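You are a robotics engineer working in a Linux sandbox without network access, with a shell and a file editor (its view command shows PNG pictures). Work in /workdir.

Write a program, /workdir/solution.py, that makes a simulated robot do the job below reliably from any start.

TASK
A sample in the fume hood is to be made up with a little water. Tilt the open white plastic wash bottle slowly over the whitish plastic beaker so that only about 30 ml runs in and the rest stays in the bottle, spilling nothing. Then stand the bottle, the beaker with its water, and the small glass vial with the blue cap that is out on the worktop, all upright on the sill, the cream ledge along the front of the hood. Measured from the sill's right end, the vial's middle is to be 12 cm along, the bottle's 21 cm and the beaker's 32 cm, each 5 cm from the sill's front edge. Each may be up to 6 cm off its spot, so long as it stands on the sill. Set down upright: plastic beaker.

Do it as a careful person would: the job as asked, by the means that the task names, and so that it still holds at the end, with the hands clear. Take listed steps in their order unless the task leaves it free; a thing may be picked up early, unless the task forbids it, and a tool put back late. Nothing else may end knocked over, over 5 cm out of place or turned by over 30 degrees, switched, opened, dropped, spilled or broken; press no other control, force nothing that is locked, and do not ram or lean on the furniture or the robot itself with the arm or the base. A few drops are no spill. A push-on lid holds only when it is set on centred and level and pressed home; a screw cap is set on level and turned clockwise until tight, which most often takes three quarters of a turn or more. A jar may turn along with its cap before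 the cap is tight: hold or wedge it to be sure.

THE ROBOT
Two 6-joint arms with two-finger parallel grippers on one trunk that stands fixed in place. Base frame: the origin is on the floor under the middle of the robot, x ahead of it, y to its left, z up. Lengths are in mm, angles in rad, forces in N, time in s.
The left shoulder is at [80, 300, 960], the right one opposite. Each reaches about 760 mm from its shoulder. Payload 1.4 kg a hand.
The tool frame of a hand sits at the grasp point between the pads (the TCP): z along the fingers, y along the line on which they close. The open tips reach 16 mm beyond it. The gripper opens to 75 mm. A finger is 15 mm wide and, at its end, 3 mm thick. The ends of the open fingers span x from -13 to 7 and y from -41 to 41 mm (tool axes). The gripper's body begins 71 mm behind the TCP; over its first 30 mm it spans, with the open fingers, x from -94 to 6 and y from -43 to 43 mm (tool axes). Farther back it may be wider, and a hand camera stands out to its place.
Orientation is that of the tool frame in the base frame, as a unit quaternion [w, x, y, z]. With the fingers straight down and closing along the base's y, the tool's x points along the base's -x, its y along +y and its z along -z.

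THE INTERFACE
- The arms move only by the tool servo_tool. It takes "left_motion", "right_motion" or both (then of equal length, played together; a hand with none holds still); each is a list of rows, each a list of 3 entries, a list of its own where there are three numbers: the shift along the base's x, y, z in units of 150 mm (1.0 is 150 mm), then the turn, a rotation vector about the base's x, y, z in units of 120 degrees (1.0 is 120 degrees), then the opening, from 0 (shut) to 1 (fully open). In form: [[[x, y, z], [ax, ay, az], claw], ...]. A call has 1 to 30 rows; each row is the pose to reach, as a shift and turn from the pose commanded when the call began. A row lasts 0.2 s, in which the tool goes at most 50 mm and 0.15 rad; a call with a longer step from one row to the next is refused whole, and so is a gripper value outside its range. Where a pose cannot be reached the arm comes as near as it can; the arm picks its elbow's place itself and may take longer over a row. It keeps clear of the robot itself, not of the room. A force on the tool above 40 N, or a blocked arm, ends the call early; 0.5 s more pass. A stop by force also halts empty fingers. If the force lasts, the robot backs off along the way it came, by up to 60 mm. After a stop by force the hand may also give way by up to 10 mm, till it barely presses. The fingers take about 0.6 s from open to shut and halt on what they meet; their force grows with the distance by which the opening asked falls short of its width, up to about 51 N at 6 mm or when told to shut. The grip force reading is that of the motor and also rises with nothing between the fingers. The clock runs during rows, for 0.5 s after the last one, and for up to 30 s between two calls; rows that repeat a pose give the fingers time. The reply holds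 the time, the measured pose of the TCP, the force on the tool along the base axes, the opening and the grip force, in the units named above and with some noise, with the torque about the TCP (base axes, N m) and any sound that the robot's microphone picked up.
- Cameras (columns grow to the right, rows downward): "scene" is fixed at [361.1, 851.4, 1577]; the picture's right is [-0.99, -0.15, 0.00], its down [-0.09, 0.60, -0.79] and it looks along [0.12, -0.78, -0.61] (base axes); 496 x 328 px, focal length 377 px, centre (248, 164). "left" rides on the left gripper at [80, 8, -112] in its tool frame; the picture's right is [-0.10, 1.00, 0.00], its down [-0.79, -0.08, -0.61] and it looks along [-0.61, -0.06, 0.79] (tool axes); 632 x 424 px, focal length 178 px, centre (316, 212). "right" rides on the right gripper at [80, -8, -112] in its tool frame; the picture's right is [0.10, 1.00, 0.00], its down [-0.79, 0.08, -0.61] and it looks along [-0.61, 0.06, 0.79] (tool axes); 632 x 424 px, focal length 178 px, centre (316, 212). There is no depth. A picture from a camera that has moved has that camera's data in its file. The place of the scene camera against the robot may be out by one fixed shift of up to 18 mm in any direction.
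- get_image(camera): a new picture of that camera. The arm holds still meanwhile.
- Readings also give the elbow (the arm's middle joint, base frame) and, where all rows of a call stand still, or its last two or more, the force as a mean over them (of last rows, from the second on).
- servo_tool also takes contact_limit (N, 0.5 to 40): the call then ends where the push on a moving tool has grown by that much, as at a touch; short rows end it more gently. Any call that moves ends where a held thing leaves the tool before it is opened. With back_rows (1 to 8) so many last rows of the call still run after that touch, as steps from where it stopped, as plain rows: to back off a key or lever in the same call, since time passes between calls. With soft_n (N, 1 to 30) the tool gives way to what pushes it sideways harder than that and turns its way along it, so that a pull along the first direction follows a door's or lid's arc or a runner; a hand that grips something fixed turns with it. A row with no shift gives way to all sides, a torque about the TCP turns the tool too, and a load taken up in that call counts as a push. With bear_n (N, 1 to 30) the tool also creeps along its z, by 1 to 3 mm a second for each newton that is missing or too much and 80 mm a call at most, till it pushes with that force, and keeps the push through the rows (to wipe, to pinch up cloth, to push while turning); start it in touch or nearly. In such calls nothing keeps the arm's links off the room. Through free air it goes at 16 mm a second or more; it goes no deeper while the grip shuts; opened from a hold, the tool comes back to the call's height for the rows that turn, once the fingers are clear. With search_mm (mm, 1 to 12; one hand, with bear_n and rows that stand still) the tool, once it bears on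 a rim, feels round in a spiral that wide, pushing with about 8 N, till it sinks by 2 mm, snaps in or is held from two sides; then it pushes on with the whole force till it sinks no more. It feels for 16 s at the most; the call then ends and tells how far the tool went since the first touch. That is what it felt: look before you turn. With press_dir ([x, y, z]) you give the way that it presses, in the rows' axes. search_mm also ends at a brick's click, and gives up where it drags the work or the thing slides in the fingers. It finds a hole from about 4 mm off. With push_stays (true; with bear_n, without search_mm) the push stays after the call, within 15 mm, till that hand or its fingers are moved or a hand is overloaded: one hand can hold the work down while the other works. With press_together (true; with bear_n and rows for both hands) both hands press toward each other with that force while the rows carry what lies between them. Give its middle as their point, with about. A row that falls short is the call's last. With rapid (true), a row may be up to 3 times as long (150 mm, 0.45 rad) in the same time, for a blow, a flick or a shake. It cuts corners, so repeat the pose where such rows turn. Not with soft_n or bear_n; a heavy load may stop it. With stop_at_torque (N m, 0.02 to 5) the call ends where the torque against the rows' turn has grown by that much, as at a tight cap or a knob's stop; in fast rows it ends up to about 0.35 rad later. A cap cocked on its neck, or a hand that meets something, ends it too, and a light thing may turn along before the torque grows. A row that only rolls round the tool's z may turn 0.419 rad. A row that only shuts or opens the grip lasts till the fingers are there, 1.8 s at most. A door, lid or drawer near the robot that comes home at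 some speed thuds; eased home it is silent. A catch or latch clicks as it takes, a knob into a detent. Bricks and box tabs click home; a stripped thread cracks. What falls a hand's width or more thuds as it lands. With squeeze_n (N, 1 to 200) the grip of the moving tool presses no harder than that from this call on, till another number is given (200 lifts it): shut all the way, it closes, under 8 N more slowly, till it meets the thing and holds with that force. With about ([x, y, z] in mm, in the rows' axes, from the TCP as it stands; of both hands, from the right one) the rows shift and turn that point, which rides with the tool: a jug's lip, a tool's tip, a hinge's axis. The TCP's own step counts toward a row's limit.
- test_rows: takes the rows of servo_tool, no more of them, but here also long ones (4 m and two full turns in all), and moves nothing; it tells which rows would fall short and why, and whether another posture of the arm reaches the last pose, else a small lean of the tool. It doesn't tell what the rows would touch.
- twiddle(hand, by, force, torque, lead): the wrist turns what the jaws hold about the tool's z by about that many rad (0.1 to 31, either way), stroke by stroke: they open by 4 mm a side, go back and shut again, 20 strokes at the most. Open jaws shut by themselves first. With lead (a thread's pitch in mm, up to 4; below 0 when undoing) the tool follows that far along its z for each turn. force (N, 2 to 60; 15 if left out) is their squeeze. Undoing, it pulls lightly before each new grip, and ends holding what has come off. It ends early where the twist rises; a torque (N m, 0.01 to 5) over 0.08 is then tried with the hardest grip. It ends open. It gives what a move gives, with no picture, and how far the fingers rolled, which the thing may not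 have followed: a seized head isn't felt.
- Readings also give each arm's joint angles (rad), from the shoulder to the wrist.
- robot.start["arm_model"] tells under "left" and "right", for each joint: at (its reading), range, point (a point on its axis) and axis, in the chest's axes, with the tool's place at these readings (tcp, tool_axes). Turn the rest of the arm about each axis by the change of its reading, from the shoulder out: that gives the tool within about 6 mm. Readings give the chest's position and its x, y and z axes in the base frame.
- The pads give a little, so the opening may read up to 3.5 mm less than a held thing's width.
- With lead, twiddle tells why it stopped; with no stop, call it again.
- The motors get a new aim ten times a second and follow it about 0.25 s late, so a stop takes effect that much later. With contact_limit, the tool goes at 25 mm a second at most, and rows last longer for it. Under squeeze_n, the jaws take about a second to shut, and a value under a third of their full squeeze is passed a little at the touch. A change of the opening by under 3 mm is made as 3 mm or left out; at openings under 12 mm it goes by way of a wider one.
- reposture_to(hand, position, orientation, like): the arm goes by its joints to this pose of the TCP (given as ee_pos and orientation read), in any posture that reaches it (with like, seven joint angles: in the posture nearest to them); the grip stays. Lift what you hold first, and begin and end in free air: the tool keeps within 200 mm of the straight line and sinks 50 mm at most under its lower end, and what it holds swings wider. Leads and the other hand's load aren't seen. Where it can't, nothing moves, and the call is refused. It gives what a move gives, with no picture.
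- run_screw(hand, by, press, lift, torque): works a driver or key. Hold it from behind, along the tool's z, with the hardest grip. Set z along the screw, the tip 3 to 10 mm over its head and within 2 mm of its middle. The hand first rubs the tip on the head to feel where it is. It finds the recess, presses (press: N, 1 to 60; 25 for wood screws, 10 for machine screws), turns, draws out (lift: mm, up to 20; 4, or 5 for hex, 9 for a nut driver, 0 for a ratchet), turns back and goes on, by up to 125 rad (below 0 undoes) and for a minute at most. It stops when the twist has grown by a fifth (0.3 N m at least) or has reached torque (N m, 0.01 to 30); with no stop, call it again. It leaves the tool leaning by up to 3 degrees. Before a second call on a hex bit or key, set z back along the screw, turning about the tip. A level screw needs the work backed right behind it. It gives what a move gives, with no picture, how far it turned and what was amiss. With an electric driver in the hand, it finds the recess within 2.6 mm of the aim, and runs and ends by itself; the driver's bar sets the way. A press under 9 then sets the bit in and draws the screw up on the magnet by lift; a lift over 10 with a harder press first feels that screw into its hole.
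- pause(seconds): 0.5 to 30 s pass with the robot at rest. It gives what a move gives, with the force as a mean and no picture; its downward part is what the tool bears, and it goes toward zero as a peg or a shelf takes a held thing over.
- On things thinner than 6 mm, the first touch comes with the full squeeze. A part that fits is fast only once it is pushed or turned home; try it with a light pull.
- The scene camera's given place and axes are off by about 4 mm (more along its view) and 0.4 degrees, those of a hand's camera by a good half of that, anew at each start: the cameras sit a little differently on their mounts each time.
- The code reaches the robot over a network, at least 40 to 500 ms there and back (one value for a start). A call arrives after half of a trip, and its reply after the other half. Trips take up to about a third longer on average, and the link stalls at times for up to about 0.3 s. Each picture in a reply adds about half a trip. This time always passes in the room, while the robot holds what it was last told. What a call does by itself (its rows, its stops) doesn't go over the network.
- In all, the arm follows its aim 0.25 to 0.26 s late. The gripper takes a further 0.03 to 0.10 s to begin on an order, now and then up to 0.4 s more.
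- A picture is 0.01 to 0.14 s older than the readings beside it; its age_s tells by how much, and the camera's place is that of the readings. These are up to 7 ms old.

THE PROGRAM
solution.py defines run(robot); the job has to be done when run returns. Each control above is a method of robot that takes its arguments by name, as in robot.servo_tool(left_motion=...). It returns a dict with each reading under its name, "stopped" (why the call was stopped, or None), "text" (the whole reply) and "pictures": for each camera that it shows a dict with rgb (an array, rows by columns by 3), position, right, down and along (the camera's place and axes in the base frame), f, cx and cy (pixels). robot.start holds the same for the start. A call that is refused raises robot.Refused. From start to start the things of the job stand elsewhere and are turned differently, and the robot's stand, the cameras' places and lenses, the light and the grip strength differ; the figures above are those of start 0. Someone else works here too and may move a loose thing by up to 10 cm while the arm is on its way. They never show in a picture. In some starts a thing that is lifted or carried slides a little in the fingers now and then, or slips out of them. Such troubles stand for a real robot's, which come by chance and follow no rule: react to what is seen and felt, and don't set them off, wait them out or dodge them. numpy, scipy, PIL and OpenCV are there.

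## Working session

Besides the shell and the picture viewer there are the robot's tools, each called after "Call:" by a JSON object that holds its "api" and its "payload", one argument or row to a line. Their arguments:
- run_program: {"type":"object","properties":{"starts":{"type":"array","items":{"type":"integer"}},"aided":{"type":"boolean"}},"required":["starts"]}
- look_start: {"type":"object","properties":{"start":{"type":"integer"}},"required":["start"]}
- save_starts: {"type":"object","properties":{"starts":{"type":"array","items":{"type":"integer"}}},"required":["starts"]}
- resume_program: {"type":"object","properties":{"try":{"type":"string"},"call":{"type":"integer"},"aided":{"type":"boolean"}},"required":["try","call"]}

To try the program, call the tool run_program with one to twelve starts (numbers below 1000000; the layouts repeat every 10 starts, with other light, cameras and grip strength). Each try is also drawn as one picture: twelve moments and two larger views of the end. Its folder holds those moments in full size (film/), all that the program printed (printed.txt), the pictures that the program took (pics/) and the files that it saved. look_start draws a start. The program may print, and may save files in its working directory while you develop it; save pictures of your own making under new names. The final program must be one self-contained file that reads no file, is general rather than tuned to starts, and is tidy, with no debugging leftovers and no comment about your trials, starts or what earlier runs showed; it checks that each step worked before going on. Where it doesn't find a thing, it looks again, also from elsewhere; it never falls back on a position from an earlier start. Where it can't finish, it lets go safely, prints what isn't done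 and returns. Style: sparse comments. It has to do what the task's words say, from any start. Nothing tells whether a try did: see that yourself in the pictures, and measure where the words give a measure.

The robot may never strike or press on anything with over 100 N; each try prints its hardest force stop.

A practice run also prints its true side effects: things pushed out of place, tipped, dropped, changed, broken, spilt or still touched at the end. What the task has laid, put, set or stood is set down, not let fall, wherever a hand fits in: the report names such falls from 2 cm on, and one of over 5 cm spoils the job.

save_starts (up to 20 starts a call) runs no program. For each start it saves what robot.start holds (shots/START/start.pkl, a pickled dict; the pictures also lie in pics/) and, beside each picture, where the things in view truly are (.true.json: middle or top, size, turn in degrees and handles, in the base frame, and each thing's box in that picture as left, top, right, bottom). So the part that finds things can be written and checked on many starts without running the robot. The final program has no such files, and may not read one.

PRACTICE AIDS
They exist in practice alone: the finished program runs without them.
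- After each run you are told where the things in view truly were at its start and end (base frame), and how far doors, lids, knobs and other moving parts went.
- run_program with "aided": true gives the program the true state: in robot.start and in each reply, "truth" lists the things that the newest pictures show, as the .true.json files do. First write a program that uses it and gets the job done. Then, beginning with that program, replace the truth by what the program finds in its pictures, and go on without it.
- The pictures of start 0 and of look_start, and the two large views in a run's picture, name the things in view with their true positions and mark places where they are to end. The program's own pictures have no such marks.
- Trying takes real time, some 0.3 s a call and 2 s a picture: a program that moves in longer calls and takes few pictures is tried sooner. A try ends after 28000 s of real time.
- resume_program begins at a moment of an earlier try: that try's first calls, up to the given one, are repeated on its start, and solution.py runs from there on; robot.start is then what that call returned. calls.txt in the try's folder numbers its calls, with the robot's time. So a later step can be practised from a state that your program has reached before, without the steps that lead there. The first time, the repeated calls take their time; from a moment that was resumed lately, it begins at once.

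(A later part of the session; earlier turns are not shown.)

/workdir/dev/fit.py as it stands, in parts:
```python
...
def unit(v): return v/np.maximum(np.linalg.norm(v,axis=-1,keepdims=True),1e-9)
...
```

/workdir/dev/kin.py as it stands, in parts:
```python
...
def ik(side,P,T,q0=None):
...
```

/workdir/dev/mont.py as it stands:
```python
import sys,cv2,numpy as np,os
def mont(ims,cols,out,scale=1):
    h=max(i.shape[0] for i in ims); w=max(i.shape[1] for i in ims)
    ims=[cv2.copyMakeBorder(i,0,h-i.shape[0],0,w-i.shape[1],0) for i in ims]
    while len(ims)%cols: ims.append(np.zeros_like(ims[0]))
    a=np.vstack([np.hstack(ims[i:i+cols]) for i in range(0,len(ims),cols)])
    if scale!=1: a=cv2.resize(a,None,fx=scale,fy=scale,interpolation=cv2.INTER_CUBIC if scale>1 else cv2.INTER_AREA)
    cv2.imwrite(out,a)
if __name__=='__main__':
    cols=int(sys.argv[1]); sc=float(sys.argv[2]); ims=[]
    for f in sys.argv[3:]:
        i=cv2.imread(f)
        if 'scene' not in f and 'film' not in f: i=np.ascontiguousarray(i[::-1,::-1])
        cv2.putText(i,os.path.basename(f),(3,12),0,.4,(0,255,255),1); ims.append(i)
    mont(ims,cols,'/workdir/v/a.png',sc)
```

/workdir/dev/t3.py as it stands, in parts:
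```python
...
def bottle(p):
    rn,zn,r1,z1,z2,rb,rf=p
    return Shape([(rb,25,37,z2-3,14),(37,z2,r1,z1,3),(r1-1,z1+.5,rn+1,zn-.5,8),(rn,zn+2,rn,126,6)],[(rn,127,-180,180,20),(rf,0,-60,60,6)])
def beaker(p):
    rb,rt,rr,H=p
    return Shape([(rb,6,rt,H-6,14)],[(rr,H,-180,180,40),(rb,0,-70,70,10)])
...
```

Call:
{"api": "run_program", "payload": {
  "starts": [0],
  "aided": true
}}

```text
start 0: the program ran to its end; ended at 24 s after 21 calls; force stops 0; side effects: wash bottle is still touched; picture: runs/003_start0/film.png
truly, at the start (base frame, mm): wash bottle middle [648.0, -154.0, 960.0], turned -90.0 degrees; plastic beaker middle [637.0, 36.0, 946.0], turned -90.0 degrees; hood sill top [564.0, 150.0, 918.0], turned -90.0 degrees; sample vial middle [720.0, -140.0, 936.0], turned -90.0 degrees; pink sill note middle [548.0, 371.0, 917.0], turned -90.0 degrees; steel cannula middle [556.0, 425.0, 923.0], turned -83.0 degrees; mantle plug middle [489.0, -343.0, 944.0], turned -90.0 degrees; stirrer knob middle [631.0, 448.0, 919.0], turned to 120.0 degrees (shut 0.0, open 240.0); desiccator tube middle [602.0, -213.0, 848.0]; water feed hose middle [685.0, 186.0, 997.0]; nitrogen knob middle [465.0, -328.0, 1177.0], turned to 0.0 degrees (shut 0.0, open 180.0); blue retort stand middle [728.0, 215.0, 1166.0], turned -90.0 degrees; mantle cord middle [567.0, -18.0, 850.0]; heating mantle middle [745.0, 397.0, 976.0], turned -90.0 degrees; three-neck flask middle [745.0, 397.0, 1011.0], turned -90.0 degrees; packing slab middle [353.0, 682.0, 839.0], turned -90.0 degrees
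truly, at the end (base frame, mm): wash bottle middle [646.0, -155.0, 997.0], turned -90.0 degrees; plastic beaker middle [637.0, 36.0, 946.0], turned -90.0 degrees; hood sill top [564.0, 150.0, 918.0], turned -90.0 degrees; sample vial middle [720.0, -140.0, 936.0], turned -90.0 degrees; blue cap middle [720.0, -140.0, 969.0], turned -90.0 degrees; spout cap middle [781.0, -154.0, 910.0], turned 31.0 degrees; red marker middle [697.0, -45.0, 903.0], turned -92.0 degrees; desiccator tube middle [602.0, -213.0, 848.0]; white stirring rod middle [748.0, -59.0, 900.0], turned -93.0 degrees; mantle cord middle [567.0, -18.0, 850.0]; pink sill note middle [548.0, 371.0, 917.0], turned -90.0 degrees; red cooling bath middle [762.0, 43.0, 947.0], turned -90.0 degrees; steel cannula middle [556.0, 425.0, 923.0], turned -83.0 degrees; mantle plug middle [489.0, -343.0, 944.0], turned -90.0 degrees; water pump middle [757.0, 61.0, 946.0], turned -90.0 degrees; nitrogen knob middle [465.0, -328.0, 1177.0], turned to 0.0 degrees (shut 0.0, open 180.0)
truly, parts that move: stirrer knob turns from 0 (shut) to 240 (open) degrees: 120 at the start, 120 to 120 on the way, 120 at the end; nitrogen knob turns from 0 (shut) to 180 (open) degrees: 0 at the start, 0 to 0 on the way, 0 at the end; mantle plus key slides from 0 (shut) to 2 (open) mm: -0 at the start, -0 to -0 on the way, -0 at the end; mantle minus key slides from 0 (shut) to 2 (open) mm: -0 at the start, -0 to -0 on the way, -0 at the end
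.6] [-0.3 -0.1  0.1] F [2.9, -0.4, 3.0] w 75.0 t 4.0 []
right err [0.8 0.7 4.2] [ 0.4 -0.1 -0.2] F [2.3, 0.0, 0.6] w 75.0 t 4.0 []
right err [-4.1  0.7 -2.1] [-0.2 -0.  -0.2] F [-5.3, -1.0, -1.4] w 75.0 t 6.2 []
[ 644.322 -158.563  898.271] [0.057 0.044 0.997] 0.6388457869774445 in tool [ -5.606  -2.443 120.921]
right err [2.4 1.1 7.1] [ 0.3 -1.1  0.2] F [-4.8, -1.1, -1.5] w 75.0 t 8.4 []
[ 647.372 -159.589  897.822] [0.015 0.044 0.999] 0.6045219136726265 in tool [ 8.962 -1.555 67.106]
right err [2.2 0.2 3.8] [-0.   0.2  0.4] F [-0.2, 0.0, 2.1] w 75.0 t 10.2 []
[ 649.16  -158.121  897.661] [-0.065  0.027  0.998] 0.6274533345772461 in tool [ 6.275  1.079 55.47 ]
right err [ -0.2  -0.7 -15.6] [-0.6  1.4 -0.2] F [4.1, 1.4, -0.6] w 75.0 t 11.9 []
[ 648.861 -155.258  899.379] [0.009 0.046 0.999] 0.6972364218576476 in tool [-19.611   3.311  51.156]
right err [-0.4 -1.6  9.9] [ 0.4 -1.6 -0. ] F [-5.4, -1.6, -1.7] w 75.0 t 14.8 []
[ 644.98  -156.383  896.97 ] [-0.009  0.037  0.999] 0.6107654906705317 in tool [13.697  1.359 32.385]
right err [-2.2 -0.7 -1.9] [-0.2  0.6  0.1] F [-4.8, -1.4, -0.7] w 75.0 t 17.2 []
[ 648.049 -155.301  898.94 ] [0.007 0.041 0.999] 0.699355766000713 in tool [-7.087  0.424 18.388]
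right err [-0.3  0.8  2. ] [-0.  -0.2 -0.1] F [-5.9, -0.6, -2.0] w 75.0 t 19.6 []
[ 648.392 -156.287  898.386] [-0.018  0.039  0.999] 0.7153355201922004 in tool [ 3.04  -1.54   0.174]
grip 71.5 25.3 None
right err [ -2.1  -0.5 -12.3] [-0.4  1.7 -0. ] F [-6.3, -2.3, -4.0] w 71.5 t 23.7 []
[ 650.907 -157.862  936.97 ] [-0.04   0.052  0.998] 0.6475450126199737 in tool [ 0.855 -2.373  2.266]
clock: 23.7
left_ee_pos: [401.1, 281.0, 1061.1]
left_orientation: [0.371, 0.236, 0.892, -0.101]
left_wrist_force: [2.3, 0.0, 1.6]
left_mean force: [2.06, 0.5, 1.52]
left_ft_torque: [0.02, 0.08, 0.02]
left_width: 75.0
left_finger_force: 0.2
left_joint angles: [-0.094, -0.18, 0.0, 1.803, 0.833, 1.147, -0.459]
left_elbow: [33.1, 297.0, 1220.0]
right_ee_pos: [646.3, -152.2, 1006.7]
right_orientation: [0.465, -0.104, 0.879, 0.029]
right_wrist_force: [-6.3, -2.3, -4.0]
right_mean force: [-9.0, -3.08, -4.16]
right_ft_torque: [0.02, -0.03, 0.03]
right_width: 71.5
right_finger_force: 25.2
right_joint angles: [0.267, 0.649, 0.0, 1.127, 0.396, 1.644, -0.007]
right_elbow: [232.9, -252.0, 1169.8]
right joints allow a turn about the tool's z of: [2.094, -2.094]
chest position: [0.0, 0.0, 960.0]
chest axes: [[1.0, 0.0, 0.0], [0.0, 1.0, 0.0], [0.0, 0.0, 1.0]]
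heard: click, click, click, click
```

```bash
cd /workdir/runs/003_start0/pics; ls; python3 /workdir/dev/mont.py 2 1.2 $(ls *right.png | tail -5 | sed 3d)
```

```text
000_left.json
000_left.png
000_right.json
000_right.png
000_scene.json
000_scene.png
005_right.json
005_right.png
007_right.json
007_right.png
009_right.json
009_right.png
012_right.json
012_right.png
014_right.json
014_right.png
017_right.json
017_right.png
019_right.json
019_right.png
021_right.json
021_right.png
024_right.json
024_right.png
025_scene.json
025_scene.png
```

View /workdir/v/a.png

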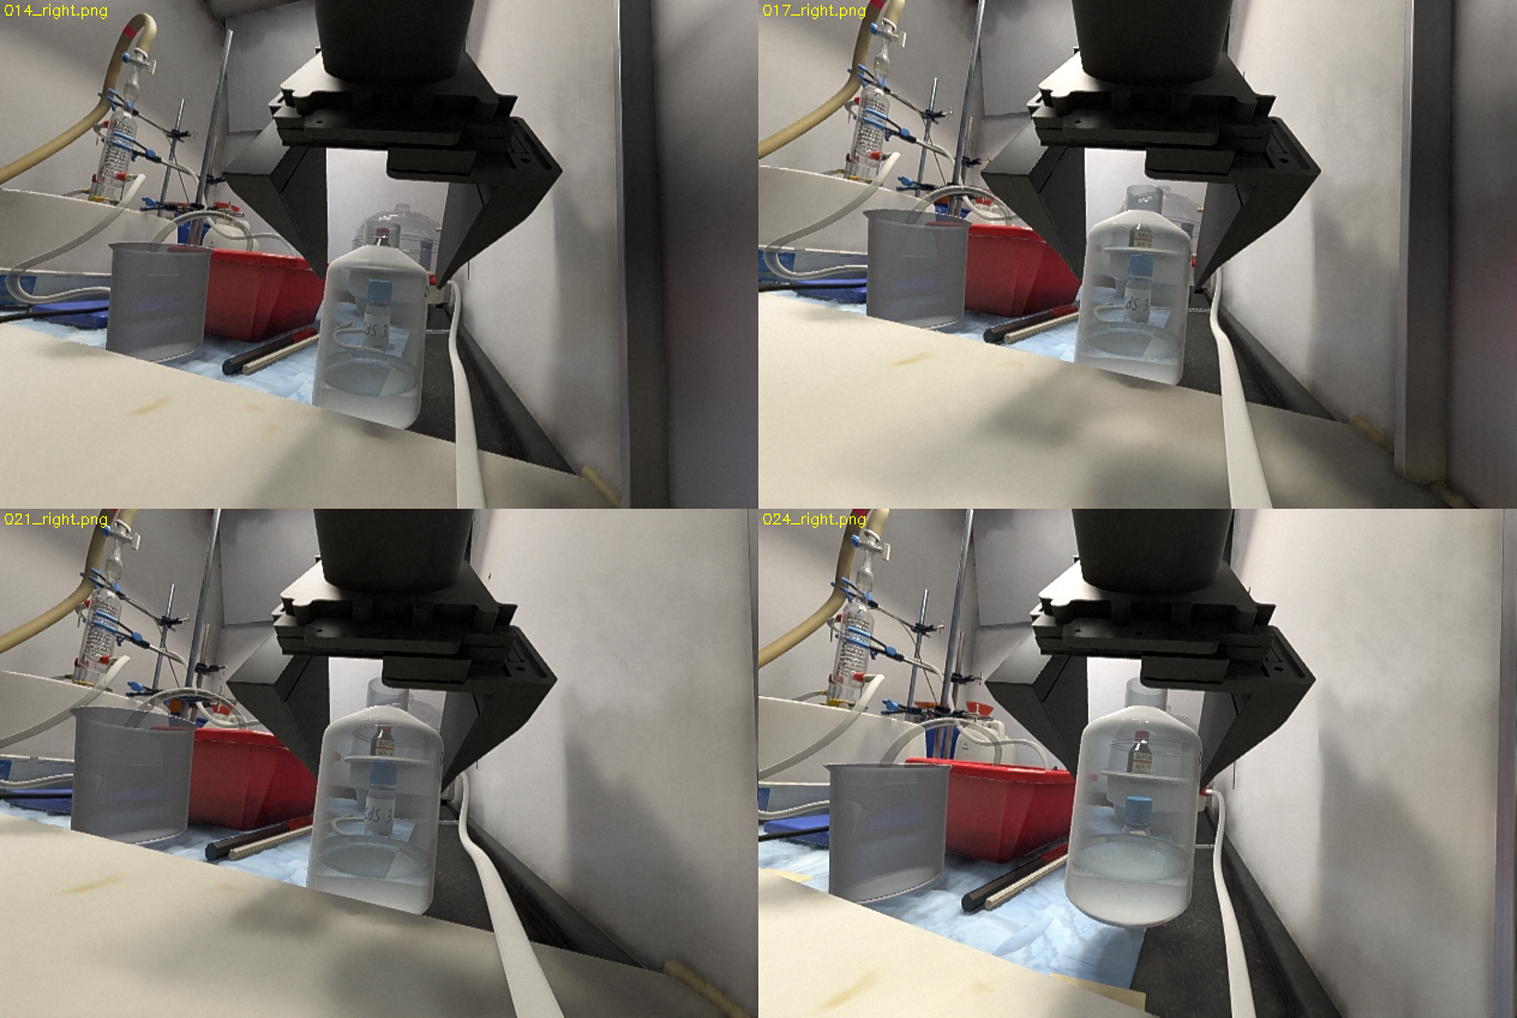

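```bash
cd /workdir; cat > dev/lib1.py <<'E'
import numpy as np, pickle, cv2
from scipy.spatial.transform import Rotation as Rot
np.set_printoptions(precision=3,suppress=True,linewidth=160)
def rot(v): return Rot.from_rotvec(v).as_matrix()
def rvec(R): return Rot.from_matrix(R).as_rotvec()
def ori(yaw,pitch,roll=0):
    return Rot.from_euler('ZYX',[yaw,pitch,roll],degrees=True).as_matrix()@np.array([[0,0,1.],[0,1,0],[-1,0,0]])
class B:
    def __init__(s,robot):
        s.r=robot; s.s=robot.start; s.claw={h:(1. if s.s[h+'_finger_force']<5 else 0.) for h in('left','right')}; s.log=[]; s.moves=[]
        s.cmd={h:s.pose(h) for h in s.claw}
    def pose(s,h):
        q=s.s[h+'_orientation']
        return np.array(s.s[h+'_ee_pos']),Rot.from_quat([q[1],q[2],q[3],q[0]]).as_matrix()
    def play(s,h,poses,**kw):
        for i in range(0,len(poses),30):
            p0,R0=s.cmd[h]; part=poses[i:i+30]
            s.s=s.r.servo_tool(**{h+'_motion':[[((p-p0)/150).tolist(),(rvec(R@R0.T)/np.radians(120)).tolist(),s.claw[h]] for p,R in part]},**kw)
            s.cmd[h]=part[-1]
            s.moves.append(dict(h=h,poses=part,state={k:v for k,v in s.s.items() if k not in('pictures','truth')}))
            for l in s.s['text'].split('\n'):
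                if not l.startswith(('left_','right_','chest','clock','left joints','right joints','heard: click')): print('  >>',l)
            if s.s['stopped']: print('STOP',s.s['stopped']); s.cmd[h]=s.pose(h); return
    def go(s,h,p,R,speed=35,turn=.12,hold=1,**kw):
        p0,R0=s.cmd[h]; dp=np.array(p)-p0; dr=rvec(R@R0.T)
        n=max(1,int(np.ceil(np.linalg.norm(dp)/speed)),int(np.ceil(np.linalg.norm(dr)/turn)))
        s.play(h,[(p0+dp*t,rot(dr*t)@R0) for t in np.minimum(np.arange(1,n+hold+1)/n,1)],**kw)
    def grip(s,h,c,n=1,**kw):
        s.claw[h]=c; s.play(h,[s.cmd[h]]*n,**kw)
        print('grip',s.s[h+'_width'],s.s[h+'_finger_force'],s.s['stopped'])
    def pic(s,c,tag=''):
        r=s.r.get_image(camera=c)
        s.log.append(dict(tag=tag,cam=c,pic=r['pictures'][c],state={k:v for k,v in s.s.items() if k not in('pictures','text')},truth=r.get('truth')))
        return r
    def save(s):
        pickle.dump(s.log,open('log.pkl','wb')); pickle.dump(s.moves,open('moves.pkl','wb'))
E
cat dev/lib1.py dev/fit.py > solution.py; cat >> solution.py <<'E'
def run(robot):
    b=B(robot); h='right'
    p,T=b.pose(h); P=np.array([650.,-157.8,937]); a=unit(np.array([-.01,.045,1]))
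    lip=(P+127*a-p)@T; at=a@T; print(lip,at)
    b.go('left',[470,330,1050],ori(-40,40))
    def pose(L,th,yaw=10):
        k=np.array([np.cos(np.radians(yaw)),np.sin(np.radians(yaw)),0])
        R=rot(-k*np.radians(th))@ori(yaw,32); return L-R@lip,R
    b.go(h,*pose(np.array([640,-120,1100]),0))
    b.pic(h,'up')
    b.go(h,*pose(np.array([632,-30,1080]),40),turn=.08)
    b.pic(h,'40')
    b.go(h,*pose(np.array([632,10,1050]),70),turn=.06)
    b.pic(h,'70')
    for th in [80,84,88,90,92,94,96,98,100,102]:
        b.go(h,*pose(np.array([632,28,1035]),th),turn=.02,hold=5)
        r=b.pic(h,str(th)); print(th,b.pose(h)[0]+b.pose(h)[1]@lip,np.degrees(np.arccos((b.pose(h)[1]@at)[2])),[t for t in r['truth'] if t['name'] in('wash bottle','plastic beaker')])
        if th in(88,94,98,102): b.pic('left',str(th)); b.pic('scene',str(th))
    b.go(h,*pose(np.array([632,10,1050]),70),turn=.08)
    b.pic(h,'70')
    b.go(h,*pose(np.array([632,-30,1080]),40),turn=.08)
    b.go(h,*pose(np.array([620,-60,1100]),0),turn=.08)
    b.pic(h,'0'); b.pic('left','0')
    b.save()
E
cat runs/003_start0/calls.txt | tail -4
```

```text
18 21.6 s get_image
19 23.7 s servo_tool
20 23.8 s get_image
21 24.0 s get_image
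```

Call:
{"api": "resume_program", "payload": {
  "try": "003_start0",
  "call": 19,
  "aided": true
}}

```text
start 0: the program ran to its end; ended at 65 s after 41 calls; force stops 0; side effects: spilled 3 ml or g; wash bottle is still touched; something was spilt; picture: runs/004_start0/film.png
truly, at the start (base frame, mm): wash bottle middle [648.0, -154.0, 960.0], turned -90.0 degrees; plastic beaker middle [637.0, 36.0, 946.0], turned -90.0 degrees; hood sill top [564.0, 150.0, 918.0], turned -90.0 degrees; sample vial middle [720.0, -140.0, 936.0], turned -90.0 degrees; pink sill note middle [548.0, 371.0, 917.0], turned -90.0 degrees; steel cannula middle [556.0, 425.0, 923.0], turned -83.0 degrees; mantle plug middle [489.0, -343.0, 944.0], turned -90.0 degrees; stirrer knob middle [631.0, 448.0, 919.0], turned to 120.0 degrees (shut 0.0, open 240.0); desiccator tube middle [602.0, -213.0, 848.0]; water feed hose middle [685.0, 186.0, 997.0]; nitrogen knob middle [465.0, -328.0, 1177.0], turned to 0.0 degrees (shut 0.0, open 180.0); blue retort stand middle [728.0, 215.0, 1166.0], turned -90.0 degrees; mantle cord middle [567.0, -18.0, 850.0]; heating mantle middle [745.0, 397.0, 976.0], turned -90.0 degrees; three-neck flask middle [745.0, 397.0, 1011.0], turned -90.0 degrees; packing slab middle [353.0, 682.0, 839.0], turned -90.0 degrees
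truly, at the end (base frame, mm): wash bottle middle [621.0, -54.0, 1021.0], turned -92.0 degrees; plastic beaker middle [639.0, 35.0, 947.0], turned -99.0 degrees; hood sill top [564.0, 150.0, 918.0], turned -90.0 degrees; sample vial middle [720.0, -140.0, 936.0], turned -90.0 degrees; blue cap middle [720.0, -140.0, 969.0], turned -90.0 degrees; red marker middle [697.0, -45.0, 903.0], turned -92.0 degrees; pink sill note middle [548.0, 371.0, 917.0], turned -90.0 degrees; steel cannula middle [556.0, 425.0, 923.0], turned -83.0 degrees; white stirring rod middle [748.0, -59.0, 900.0], turned -93.0 degrees; red cooling bath middle [762.0, 43.0, 947.0], turned -90.0 degrees; mantle cord middle [567.0, -18.0, 850.0]; spout cap middle [781.0, -154.0, 910.0], turned 31.0 degrees; mantle plus key middle [635.0, 352.0, 935.0], slid to -0.0 (shut 0.0, open 2.0); water pump middle [757.0, 61.0, 946.0], turned -90.0 degrees; mantle minus key middle [635.0, 352.0, 922.0], slid to -0.0 (shut 0.0, open 2.0); mantle heat key middle [635.0, 352.0, 910.0], slid to -0.0 (shut 0.0, open 2.0)
truly, parts that move: stirrer knob turns from 0 (shut) to 240 (open) degrees: 120 at the start, 120 to 120 on the way, 120 at the end; nitrogen knob turns from 0 (shut) to 180 (open) degrees: 0 at the start, 0 to 0 on the way, 0 at the end; desiccator stopcock turns from 0 (shut) to 90 (open) degrees: 0 at the start, 0 to 0 on the way, 0 at the end; mantle plus key slides from 0 (shut) to 2 (open) mm: -0 at the start, -0 to -0 on the way, -0 at the end; mantle minus key slides from 0 (shut) to 2 (open) mm: -0 at the start, -0 to -0 on the way, -0 at the end; mantle heat key slides from 0 (shut) to 2 (open) mm: -0 at the start, -0 to -0 on the way, -0 at the end; side clamp screw turns from 0 (shut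) to 180 (open) degrees: 0 at the start, 0 to 0 on the way, 0 at the end
entre': [639.0, 35.0, 947.0], 'size': [68.0, 65.0, 94.0], 'yaw': -89.0, 'tilt': 4, 'foot_top_z': [897.0, 997.0]}]
90 [ 634.787   27.86  1061.18 ] 88.39378056009015 [{'name': 'wash bottle', 'centre': [650.0, -37.0, 1053.0], 'size': [74.0, 74.0, 126.0], 'yaw': -153.0, 'tilt': 86, 'foot_top_z': [1005.0, 1102.0]}, {'name': 'plastic beaker', 'centre': [639.0, 34.0, 947.0], 'size': [68.0, 65.0, 94.0], 'yaw': -88.0, 'tilt': 3, 'foot_top_z': [898.0, 997.0]}]
92 [ 634.311   27.727 1061.577] 90.60101767979984 [{'name': 'wash bottle', 'centre': [649.0, -37.0, 1056.0], 'size': [74.0, 74.0, 126.0], 'yaw': -162.0, 'tilt': 89, 'foot_top_z': [1010.0, 1102.0]}, {'name': 'plastic beaker', 'centre': [639.0, 32.0, 948.0], 'size': [68.0, 65.0, 94.0], 'yaw': -87.0, 'tilt': 2, 'foot_top_z': [899.0, 996.0]}]
94 [ 633.083   27.691 1061.948] 92.35264355199448 [{'name': 'wash bottle', 'centre': [648.0, -38.0, 1058.0], 'size': [74.0, 74.0, 126.0], 'yaw': -169.0, 'tilt': 90, 'foot_top_z': [1013.0, 1104.0]}, {'name': 'plastic beaker', 'centre': [639.0, 31.0, 948.0], 'size': [68.0, 65.0, 94.0], 'yaw': -87.0, 'tilt': 2, 'foot_top_z': [900.0, 996.0]}]
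96 [ 633.055   28.467 1062.293] 93.71382489049986 [{'name': 'wash bottle', 'centre': [648.0, -36.0, 1060.0], 'size': [74.0, 74.0, 126.0], 'yaw': -174.0, 'tilt': 92, 'foot_top_z': [1014.0, 1107.0]}, {'name': 'plastic beaker', 'centre': [639.0, 31.0, 948.0], 'size': [68.0, 65.0, 94.0], 'yaw': -87.0, 'tilt': 2, 'foot_top_z': [900.0, 996.0]}]
98 [ 633.155   28.791 1063.643] 95.68194446044608 [{'name': 'wash bottle', 'centre': [648.0, -35.0, 1064.0], 'size': [74.0, 74.0, 126.0], 'yaw': 180.0, 'tilt': 94, 'foot_top_z': [1015.0, 1113.0]}, {'name': 'plastic beaker', 'centre': [640.0, 30.0, 948.0], 'size': [68.0, 65.0, 94.0], 'yaw': -87.0, 'tilt': 1, 'foot_top_z': [900.0, 995.0]}]
100 [ 633.187   30.119 1064.301] 97.33877418956615 [{'name': 'wash bottle', 'centre': [648.0, -34.0, 1067.0], 'size': [74.0, 74.0, 126.0], 'yaw': 174.0, 'tilt': 95, 'foot_top_z': [1016.0, 1118.0]}, {'name': 'plastic beaker', 'centre': [640.0, 30.0, 948.0], 'size': [68.0, 65.0, 94.0], 'yaw': -87.0, 'tilt': 1, 'foot_top_z': [900.0, 995.0]}]
102 [ 632.303   30.447 1066.172] 99.75807881026071 [{'name': 'wash bottle', 'centre': [647.0, -33.0, 1071.0], 'size': [74.0, 74.0, 126.0], 'yaw': 165.0, 'tilt': 98, 'foot_top_z': [1018.0, 1124.0]}, {'name': 'plastic beaker', 'centre': [640.0, 28.0, 948.0], 'size': [68.0, 65.0, 94.0], 'yaw': -87.0, 'tilt': 2, 'foot_top_z': [899.0, 996.0]}]
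```

```bash
cd /workdir/runs/004_start0/; cut -c1-60 printed.txt | head -20; grep -o "'plastic beaker', 'centre.*" printed.txt | cut -c18-140; cd pics; ls *.png | tr '\n' ' '; python3 /workdir/dev/mont.py 3 1 $(ls *right.png | sed -n '3p;5p;7p;9p;11p;14,16p') $(ls *left.png | tail -1)
```

```text
[-48.521  -2.961 -30.196] [-0.824  0.    -0.567]
80 [ 633.871   27.397 1058.781] 78.8336160419069 [{'name': '
84 [ 634.234   28.493 1060.001] 82.32391734711295 [{'name': 
88 [ 634.892   28.747 1061.172] 86.28994745255653 [{'name': 
90 [ 634.787   27.86  1061.18 ] 88.39378056009015 [{'name': 
92 [ 634.311   27.727 1061.577] 90.60101767979984 [{'name': 
94 [ 633.083   27.691 1061.948] 92.35264355199448 [{'name': 
96 [ 633.055   28.467 1062.293] 93.71382489049986 [{'name': 
98 [ 633.155   28.791 1063.643] 95.68194446044608 [{'name': 
100 [ 633.187   30.119 1064.301] 97.33877418956615 [{'name':
102 [ 632.303   30.447 1066.172] 99.75807881026071 [{'name':
 'centre': [638.0, 37.0, 947.0], 'size': [68.0, 65.0, 94.0], 'yaw': -91.0, 'tilt': 8, 'foot_top_z': [895.0, 999.0]}]
 'centre': [638.0, 36.0, 947.0], 'size': [68.0, 65.0, 94.0], 'yaw': -90.0, 'tilt': 7, 'foot_top_z': [895.0, 998.0]}]
 'centre': [639.0, 35.0, 947.0], 'size': [68.0, 65.0, 94.0], 'yaw': -89.0, 'tilt': 4, 'foot_top_z': [897.0, 997.0]}]
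 'centre': [639.0, 34.0, 947.0], 'size': [68.0, 65.0, 94.0], 'yaw': -88.0, 'tilt': 3, 'foot_top_z': [898.0, 997.0]}]
 'centre': [639.0, 32.0, 948.0], 'size': [68.0, 65.0, 94.0], 'yaw': -87.0, 'tilt': 2, 'foot_top_z': [899.0, 996.0]}]
 'centre': [639.0, 31.0, 948.0], 'size': [68.0, 65.0, 94.0], 'yaw': -87.0, 'tilt': 2, 'foot_top_z': [900.0, 996.0]}]
 'centre': [639.0, 31.0, 948.0], 'size': [68.0, 65.0, 94.0], 'yaw': -87.0, 'tilt': 2, 'foot_top_z': [900.0, 996.0]}]
 'centre': [640.0, 30.0, 948.0], 'size': [68.0, 65.0, 94.0], 'yaw': -87.0, 'tilt': 1, 'foot_top_z': [900.0, 995.0]}]
 'centre': [640.0, 30.0, 948.0], 'size': [68.0, 65.0, 94.0], 'yaw': -87.0, 'tilt': 1, 'foot_top_z': [900.0, 995.0]}]
 'centre': [640.0, 28.0, 948.0], 'size': [68.0, 65.0, 94.0], 'yaw': -87.0, 'tilt': 2, 'foot_top_z': [899.0, 996.0]}]
027_right.png 030_right.png 032_right.png 035_right.png 037_right.png 040_right.png 041_left.png 042_scene.png 044_right.png 046_right.png 049_right.png 050_left.png 051_scene.png 053_right.png 055_right.png 056_left.png 057_scene.png 059_right.png 061_right.png 062_left.png 063_scene.png 065_right.png 069_right.png 070_left.png 
```

View /workdir/v/a.png

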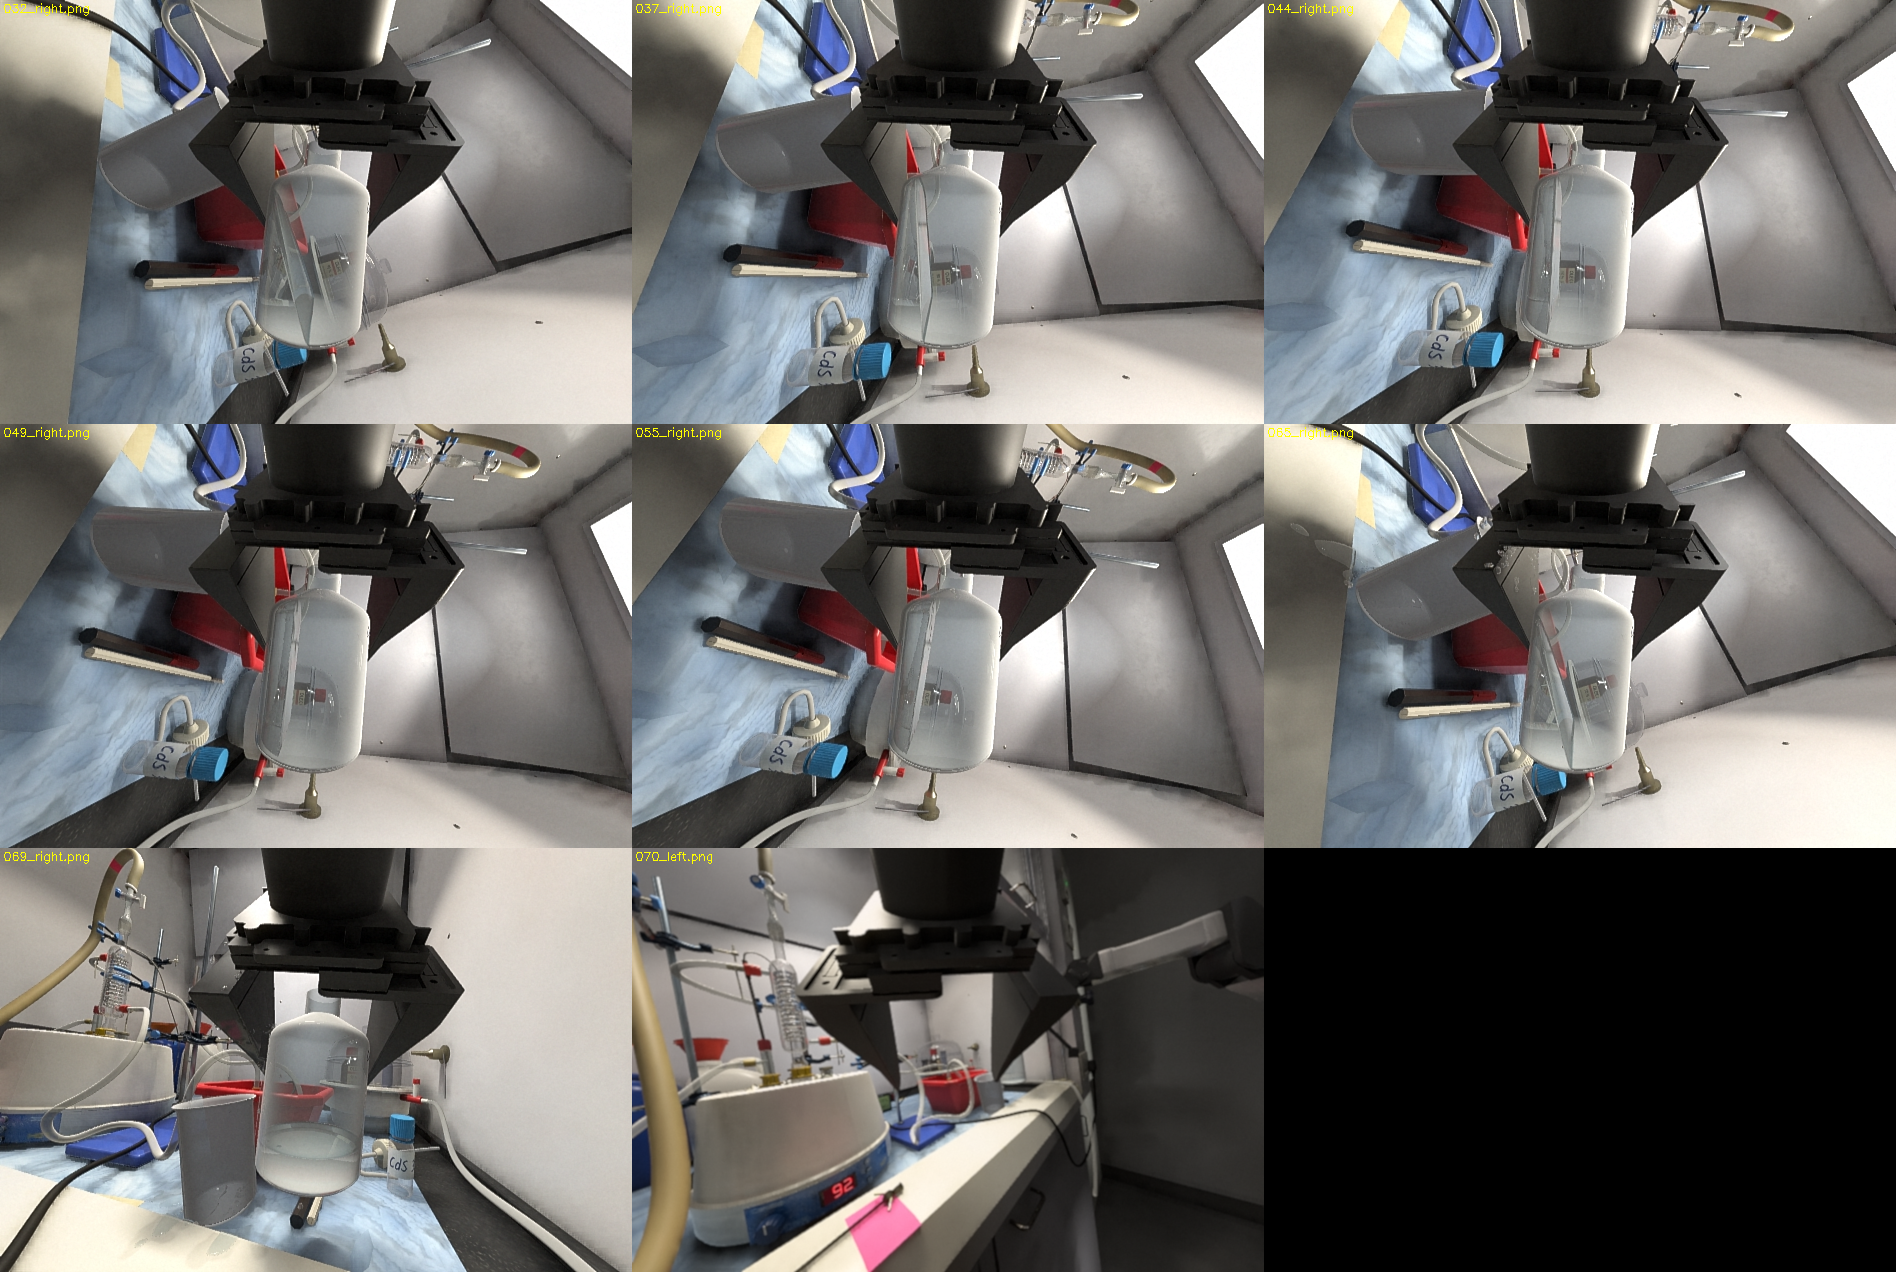

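```bash
cd /workdir; python3 - <<'E'
import cv2,numpy as np,pickle,sys
sys.path.insert(0,'dev')
from mont import mont
M=pickle.load(open('runs/004_start0/moves.pkl','rb'))
for m in M: print([l for l in m['state']['text'].split('\n') if l.startswith('heard')],m['state']['right_wrist_force'],end='; ')
def crop(f,x0,y0,w,h,s):
    i=cv2.imread('runs/004_start0/pics/'+f)
    if 'scene' not in f: i=i[::-1,::-1]
    return cv2.resize(i[y0:y0+h,x0:x0+w],None,fx=s,fy=s,interpolation=cv2.INTER_CUBIC)
mont([crop('027_right.png',160,150,230,230,2.5),crop('069_right.png',160,150,230,230,2.5),crop('061_right.png',70,70,320,290,1.8),crop('063_scene.png',140,90,144,115,4),crop('062_left.png',280,150,144,115,4),crop('070_left.png',280,180,144,115,4)],3,'v/a.png')
E
```

```text
['heard: click, click, click, click'] [-5.9, -1.8, -3.4]; ['heard: click, click, click, click'] [0.9, -0.3, 0.1]; ['heard: click, click, click, click'] [-6.0, -3.7, -2.4]; ['heard: click, click, click, click'] [-0.6, -0.3, -0.2]; ['heard: click, click, click, click'] [-3.0, -2.3, 2.1]; ['heard: click, click, click, click'] [-0.7, -1.3, 2.7]; ['heard: click, click, click, click'] [0.3, 2.0, 3.5]; ['heard: click, click, click, click'] [0.0, 0.6, 1.8]; ['heard: click, click, click, click'] [0.7, 0.6, 1.5]; ['heard: click, click, click, click'] [-0.2, -0.7, 2.5]; ['heard: click, click, click, click'] [-0.8, -0.2, 2.9]; ['heard: click, click, click, click'] [-3.6, -2.4, 2.2]; ['heard: click, click, click, click'] [-5.7, -3.8, 2.0]; ['heard: click, click, click, click'] [-0.2, -0.8, 3.3]; ['heard: click, click, click, click'] [-0.4, -0.2, -0.9]; ['heard: click, click, click, click'] [6.5, 3.1, -0.6]; ['heard: click, click, click, click'] [4.9, 2.9, -1.0]; 
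```

View /workdir/v/a.png

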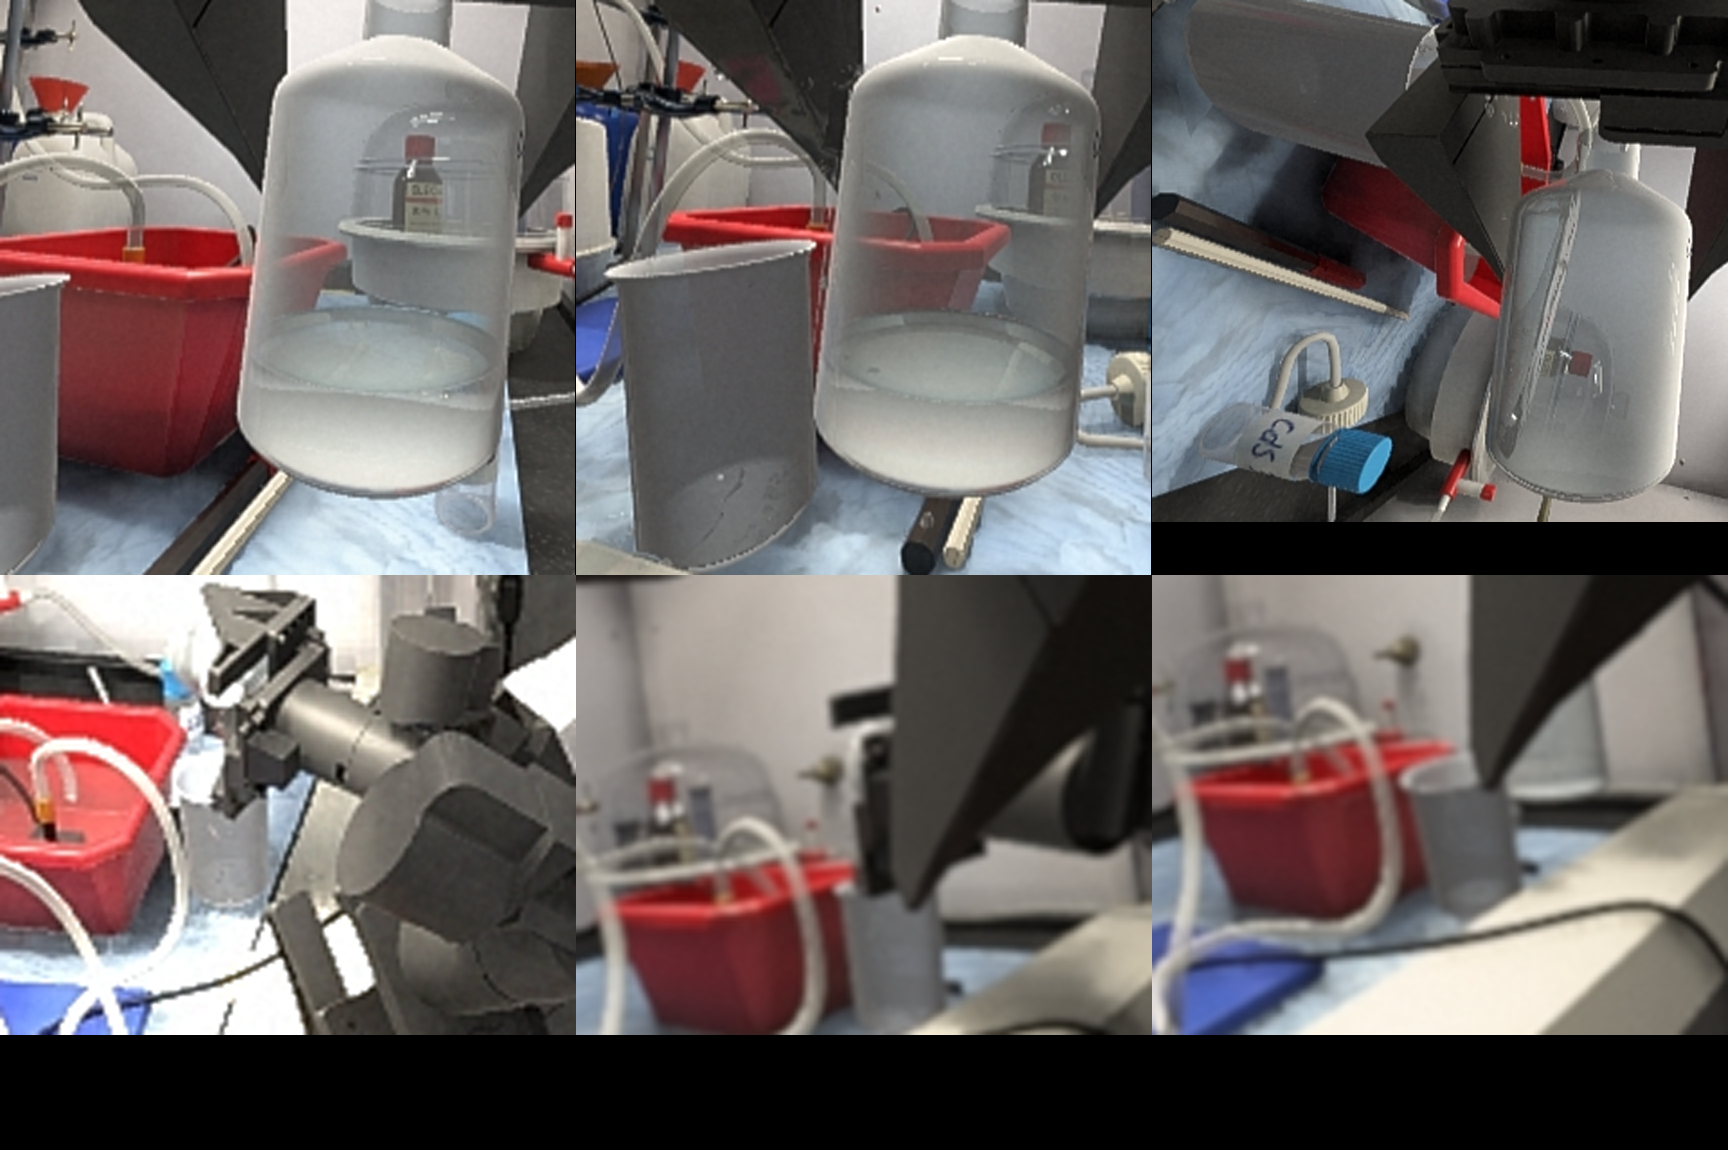

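```bash
cd /workdir
cat > dev/t4.py <<'E'
import sys; sys.path.insert(0,'dev')
from kin import *
np.set_printoptions(precision=2,suppress=True,linewidth=160)
zz=np.arange(1.75,127,.5); rr=np.interp(zz,[0,5,90.8,96.2,108.5,127],[32,35.8,35.8,32.4,12.4,12.4])
def V(th):
    t=np.radians(th); H=lambda z,x: z*np.cos(t)-x*np.sin(t)
    lvl=max(H(127,12.4),H(108.5,12.4)); x0=np.clip((zz*np.cos(t)-lvl)/np.sin(t),-rr,rr)
    return (rr**2*np.arccos(x0/rr)-x0*np.sqrt(rr**2-x0**2)).sum()*.5/1000
print({t:round(V(t)) for t in range(80,126,3)})
def pour(side,L,th,p,psi,az,h=64,sg=1):
    p,psi,th,az=np.radians([p,psi,th,az])
    a=np.array([-np.cos(p),0,-np.sin(p)]); e=sg*np.cos(psi)*np.array([0,1,0])+np.sin(psi)*np.array([-np.sin(p),0,np.cos(p)])
    d=np.array([np.cos(az),np.sin(az),0]); Z=np.array([0,0,1.])
    A=np.cos(th)*Z+np.sin(th)*d; E=-np.sin(th)*Z+np.cos(th)*d
    R=np.array([A,E,np.cross(A,E)]).T@np.array([a,e,np.cross(a,e)])
    return L-(127-h)*A,R
for L in ([632,36,1040],[532,86,1040]):
  for p in (25,32):
    for psi in (20,30,40):
      s=''
      for az in (60,75,90,105,120):
        r=[ik('right',*pour('right',np.array(L),th,p,psi,az),q0=[.7,.6,0,1.4,-.3,2.2,-1.7]) for th in (88,118)]
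        s+=' | %d: e %.0f %.0f J5 %.2f J6 %.2f el %.2f'%(az,r[0][1],r[1][1],r[1][0][5],r[1][0][6],r[0][0][3])
      print(L[0],p,psi,s)
E
python3 dev/t4.py
```

```text
{80: 205, 83: 176, 86: 148, 89: 120, 92: 98, 95: 79, 98: 62, 101: 46, 104: 34, 107: 27, 110: 21, 113: 17, 116: 14, 119: 12, 122: 10, 125: 8}
632 25 20  | 60: e 79 63 J5 3.11 J6 -2.06 el 0.24 | 75: e 44 29 J5 3.04 J6 -2.06 el 0.24 | 90: e 14 3 J5 2.83 J6 -1.95 el 0.24 | 105: e 0 0 J5 2.55 J6 -2.05 el 0.71 | 120: e 0 6 J5 2.24 J6 -2.06 el 1.01
632 25 30  | 60: e 95 88 J5 3.11 J6 -2.06 el 0.24 | 75: e 60 54 J5 3.07 J6 -2.06 el 0.24 | 90: e 31 26 J5 2.82 J6 -1.81 el 0.24 | 105: e 9 0 J5 2.62 J6 -1.88 el 0.24 | 120: e 0 0 J5 2.33 J6 -2.05 el 0.67
632 25 40  | 60: e 108 116 J5 3.11 J6 -2.06 el 0.24 | 75: e 76 81 J5 3.10 J6 -2.06 el 0.24 | 90: e 49 50 J5 2.80 J6 -1.73 el 0.24 | 105: e 28 21 J5 2.62 J6 -1.83 el 0.24 | 120: e 12 0 J5 2.41 J6 -1.97 el 0.24
632 32 20  | 60: e 90 80 J5 3.11 J6 -2.06 el 0.24 | 75: e 60 39 J5 3.10 J6 -2.06 el 0.24 | 90: e 29 13 J5 2.91 J6 -2.06 el 0.24 | 105: e 3 8 J5 2.67 J6 -2.06 el 0.24 | 120: e 0 13 J5 2.37 J6 -2.06 el 0.85
632 32 30  | 60: e 113 99 J5 3.11 J6 -2.06 el 0.24 | 75: e 76 56 J5 3.11 J6 -2.06 el 0.24 | 90: e 45 29 J5 2.94 J6 -2.04 el 0.24 | 105: e 20 4 J5 2.73 J6 -1.99 el 0.24 | 120: e 0 6 J5 2.46 J6 -2.06 el 0.24
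632 32 40  | 60: e 126 123 J5 3.11 J6 -2.06 el 0.24 | 75: e 91 80 J5 3.11 J6 -2.06 el 0.24 | 90: e 61 52 J5 2.95 J6 -1.97 el 0.24 | 105: e 37 24 J5 2.74 J6 -1.94 el 0.24 | 120: e 18 0 J5 2.53 J6 -2.02 el 0.24
532 25 20  | 60: e 88 91 J5 3.11 J6 -1.33 el 0.24 | 75: e 44 38 J5 3.11 J6 -1.43 el 0.24 | 90: e 6 0 J5 3.01 J6 -1.57 el 0.24 | 105: e 0 0 J5 2.74 J6 -1.98 el 1.06 | 120: e 0 1 J5 2.44 J6 -2.06 el 1.33
532 25 30  | 60: e 96 113 J5 3.11 J6 -1.33 el 0.24 | 75: e 56 64 J5 3.11 J6 -1.44 el 0.24 | 90: e 22 24 J5 2.96 J6 -1.37 el 0.24 | 105: e 0 0 J5 2.78 J6 -1.66 el 0.68 | 120: e 0 0 J5 2.52 J6 -1.95 el 1.10
532 25 40  | 60: e 104 139 J5 3.11 J6 -1.34 el 0.25 | 75: e 69 93 J5 2.96 J6 -1.12 el 0.24 | 90: e 37 50 J5 2.88 J6 -1.29 el 0.24 | 105: e 11 13 J5 2.76 J6 -1.48 el 0.24 | 120: e 0 0 J5 2.57 J6 -1.80 el 0.72
532 32 20  | 60: e 109 109 J5 3.11 J6 -1.36 el 0.24 | 75: e 63 56 J5 3.11 J6 -1.46 el 0.24 | 90: e 23 3 J5 3.11 J6 -1.79 el 0.24 | 105: e 0 5 J5 2.85 J6 -2.06 el 0.77 | 120: e 0 10 J5 2.56 J6 -2.06 el 1.20
532 32 30  | 60: e 116 127 J5 3.11 J6 -1.36 el 0.24 | 75: e 75 75 J5 3.11 J6 -1.47 el 0.24 | 90: e 38 28 J5 3.11 J6 -1.62 el 0.24 | 105: e 6 0 J5 2.91 J6 -1.71 el 0.24 | 120: e 0 0 J5 2.64 J6 -2.03 el 0.94
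532 32 40  | 60: e 123 149 J5 3.11 J6 -1.38 el 0.31 | 75: e 86 100 J5 3.11 J6 -1.49 el 0.24 | 90: e 52 57 J5 3.04 J6 -1.48 el 0.24 | 105: e 23 18 J5 2.89 J6 -1.53 el 0.24 | 120: e 0 0 J5 2.70 J6 -1.84 el 0.38
```

```bash
cd /workdir; cat dev/lib1.py > solution.py; cat >> solution.py <<'E'
def run(robot):
    b=B(robot); T={t['name']:t for t in robot.start['truth']}
    sx,sy,_=T['hood sill']['top']; o=np.array([sx-564,sy-150,0.])
    rng=np.random.default_rng(int(robot.start['pictures']['scene']['position'][0]+1000))
    pl,Rl=b.pose('left'); pr,Rr=b.pose('right')
    b.go('left',[300,300,1030],ori(-10,55))
    b.go('right',[250,pr[1],1030],ori(0,50))
    b.go('left',[300,260,1060],ori(-25,48))
    b.go('right',[290,-200,1070],ori(15,48))
    b.pic('right','far'); b.pic('left','far'); b.pic('scene','far')
    b.go('right',o+[500,-130,1090],ori(12,52)); b.pic('right','mid')
    b.go('left',o+[480,160,1080],ori(-25,52)); b.pic('left','mid')
    b.go('left',o+[560,75,1020],ori(-22,35)); b.pic('left','near')
    for i in range(8):
        p,R=b.cmd['left']; b.go('left',o+[540,90,1060]+rng.uniform(-25,25,3),ori(-22+rng.uniform(-5,5),32+rng.uniform(-5,5)),speed=10,hold=int(rng.integers(1,4)))
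    b.go('left',[300,280,1060],ori(-15,48))
    b.go('right',o+[560,-165,1010],ori(10,28)); b.pic('right','near')
    for i in range(12):
        p,R=b.cmd['right']; b.go('right',o+[540,-130,1060]+rng.uniform(-25,25,3),ori(12+rng.uniform(-5,5),28+rng.uniform(-5,5),rng.uniform(-5,5)),speed=10,hold=int(rng.integers(1,4)))
    b.go('right',o+[580,-60,1080],ori(20,42)); b.pic('right','over')
    b.save()
E
```

```text
(no output)
```

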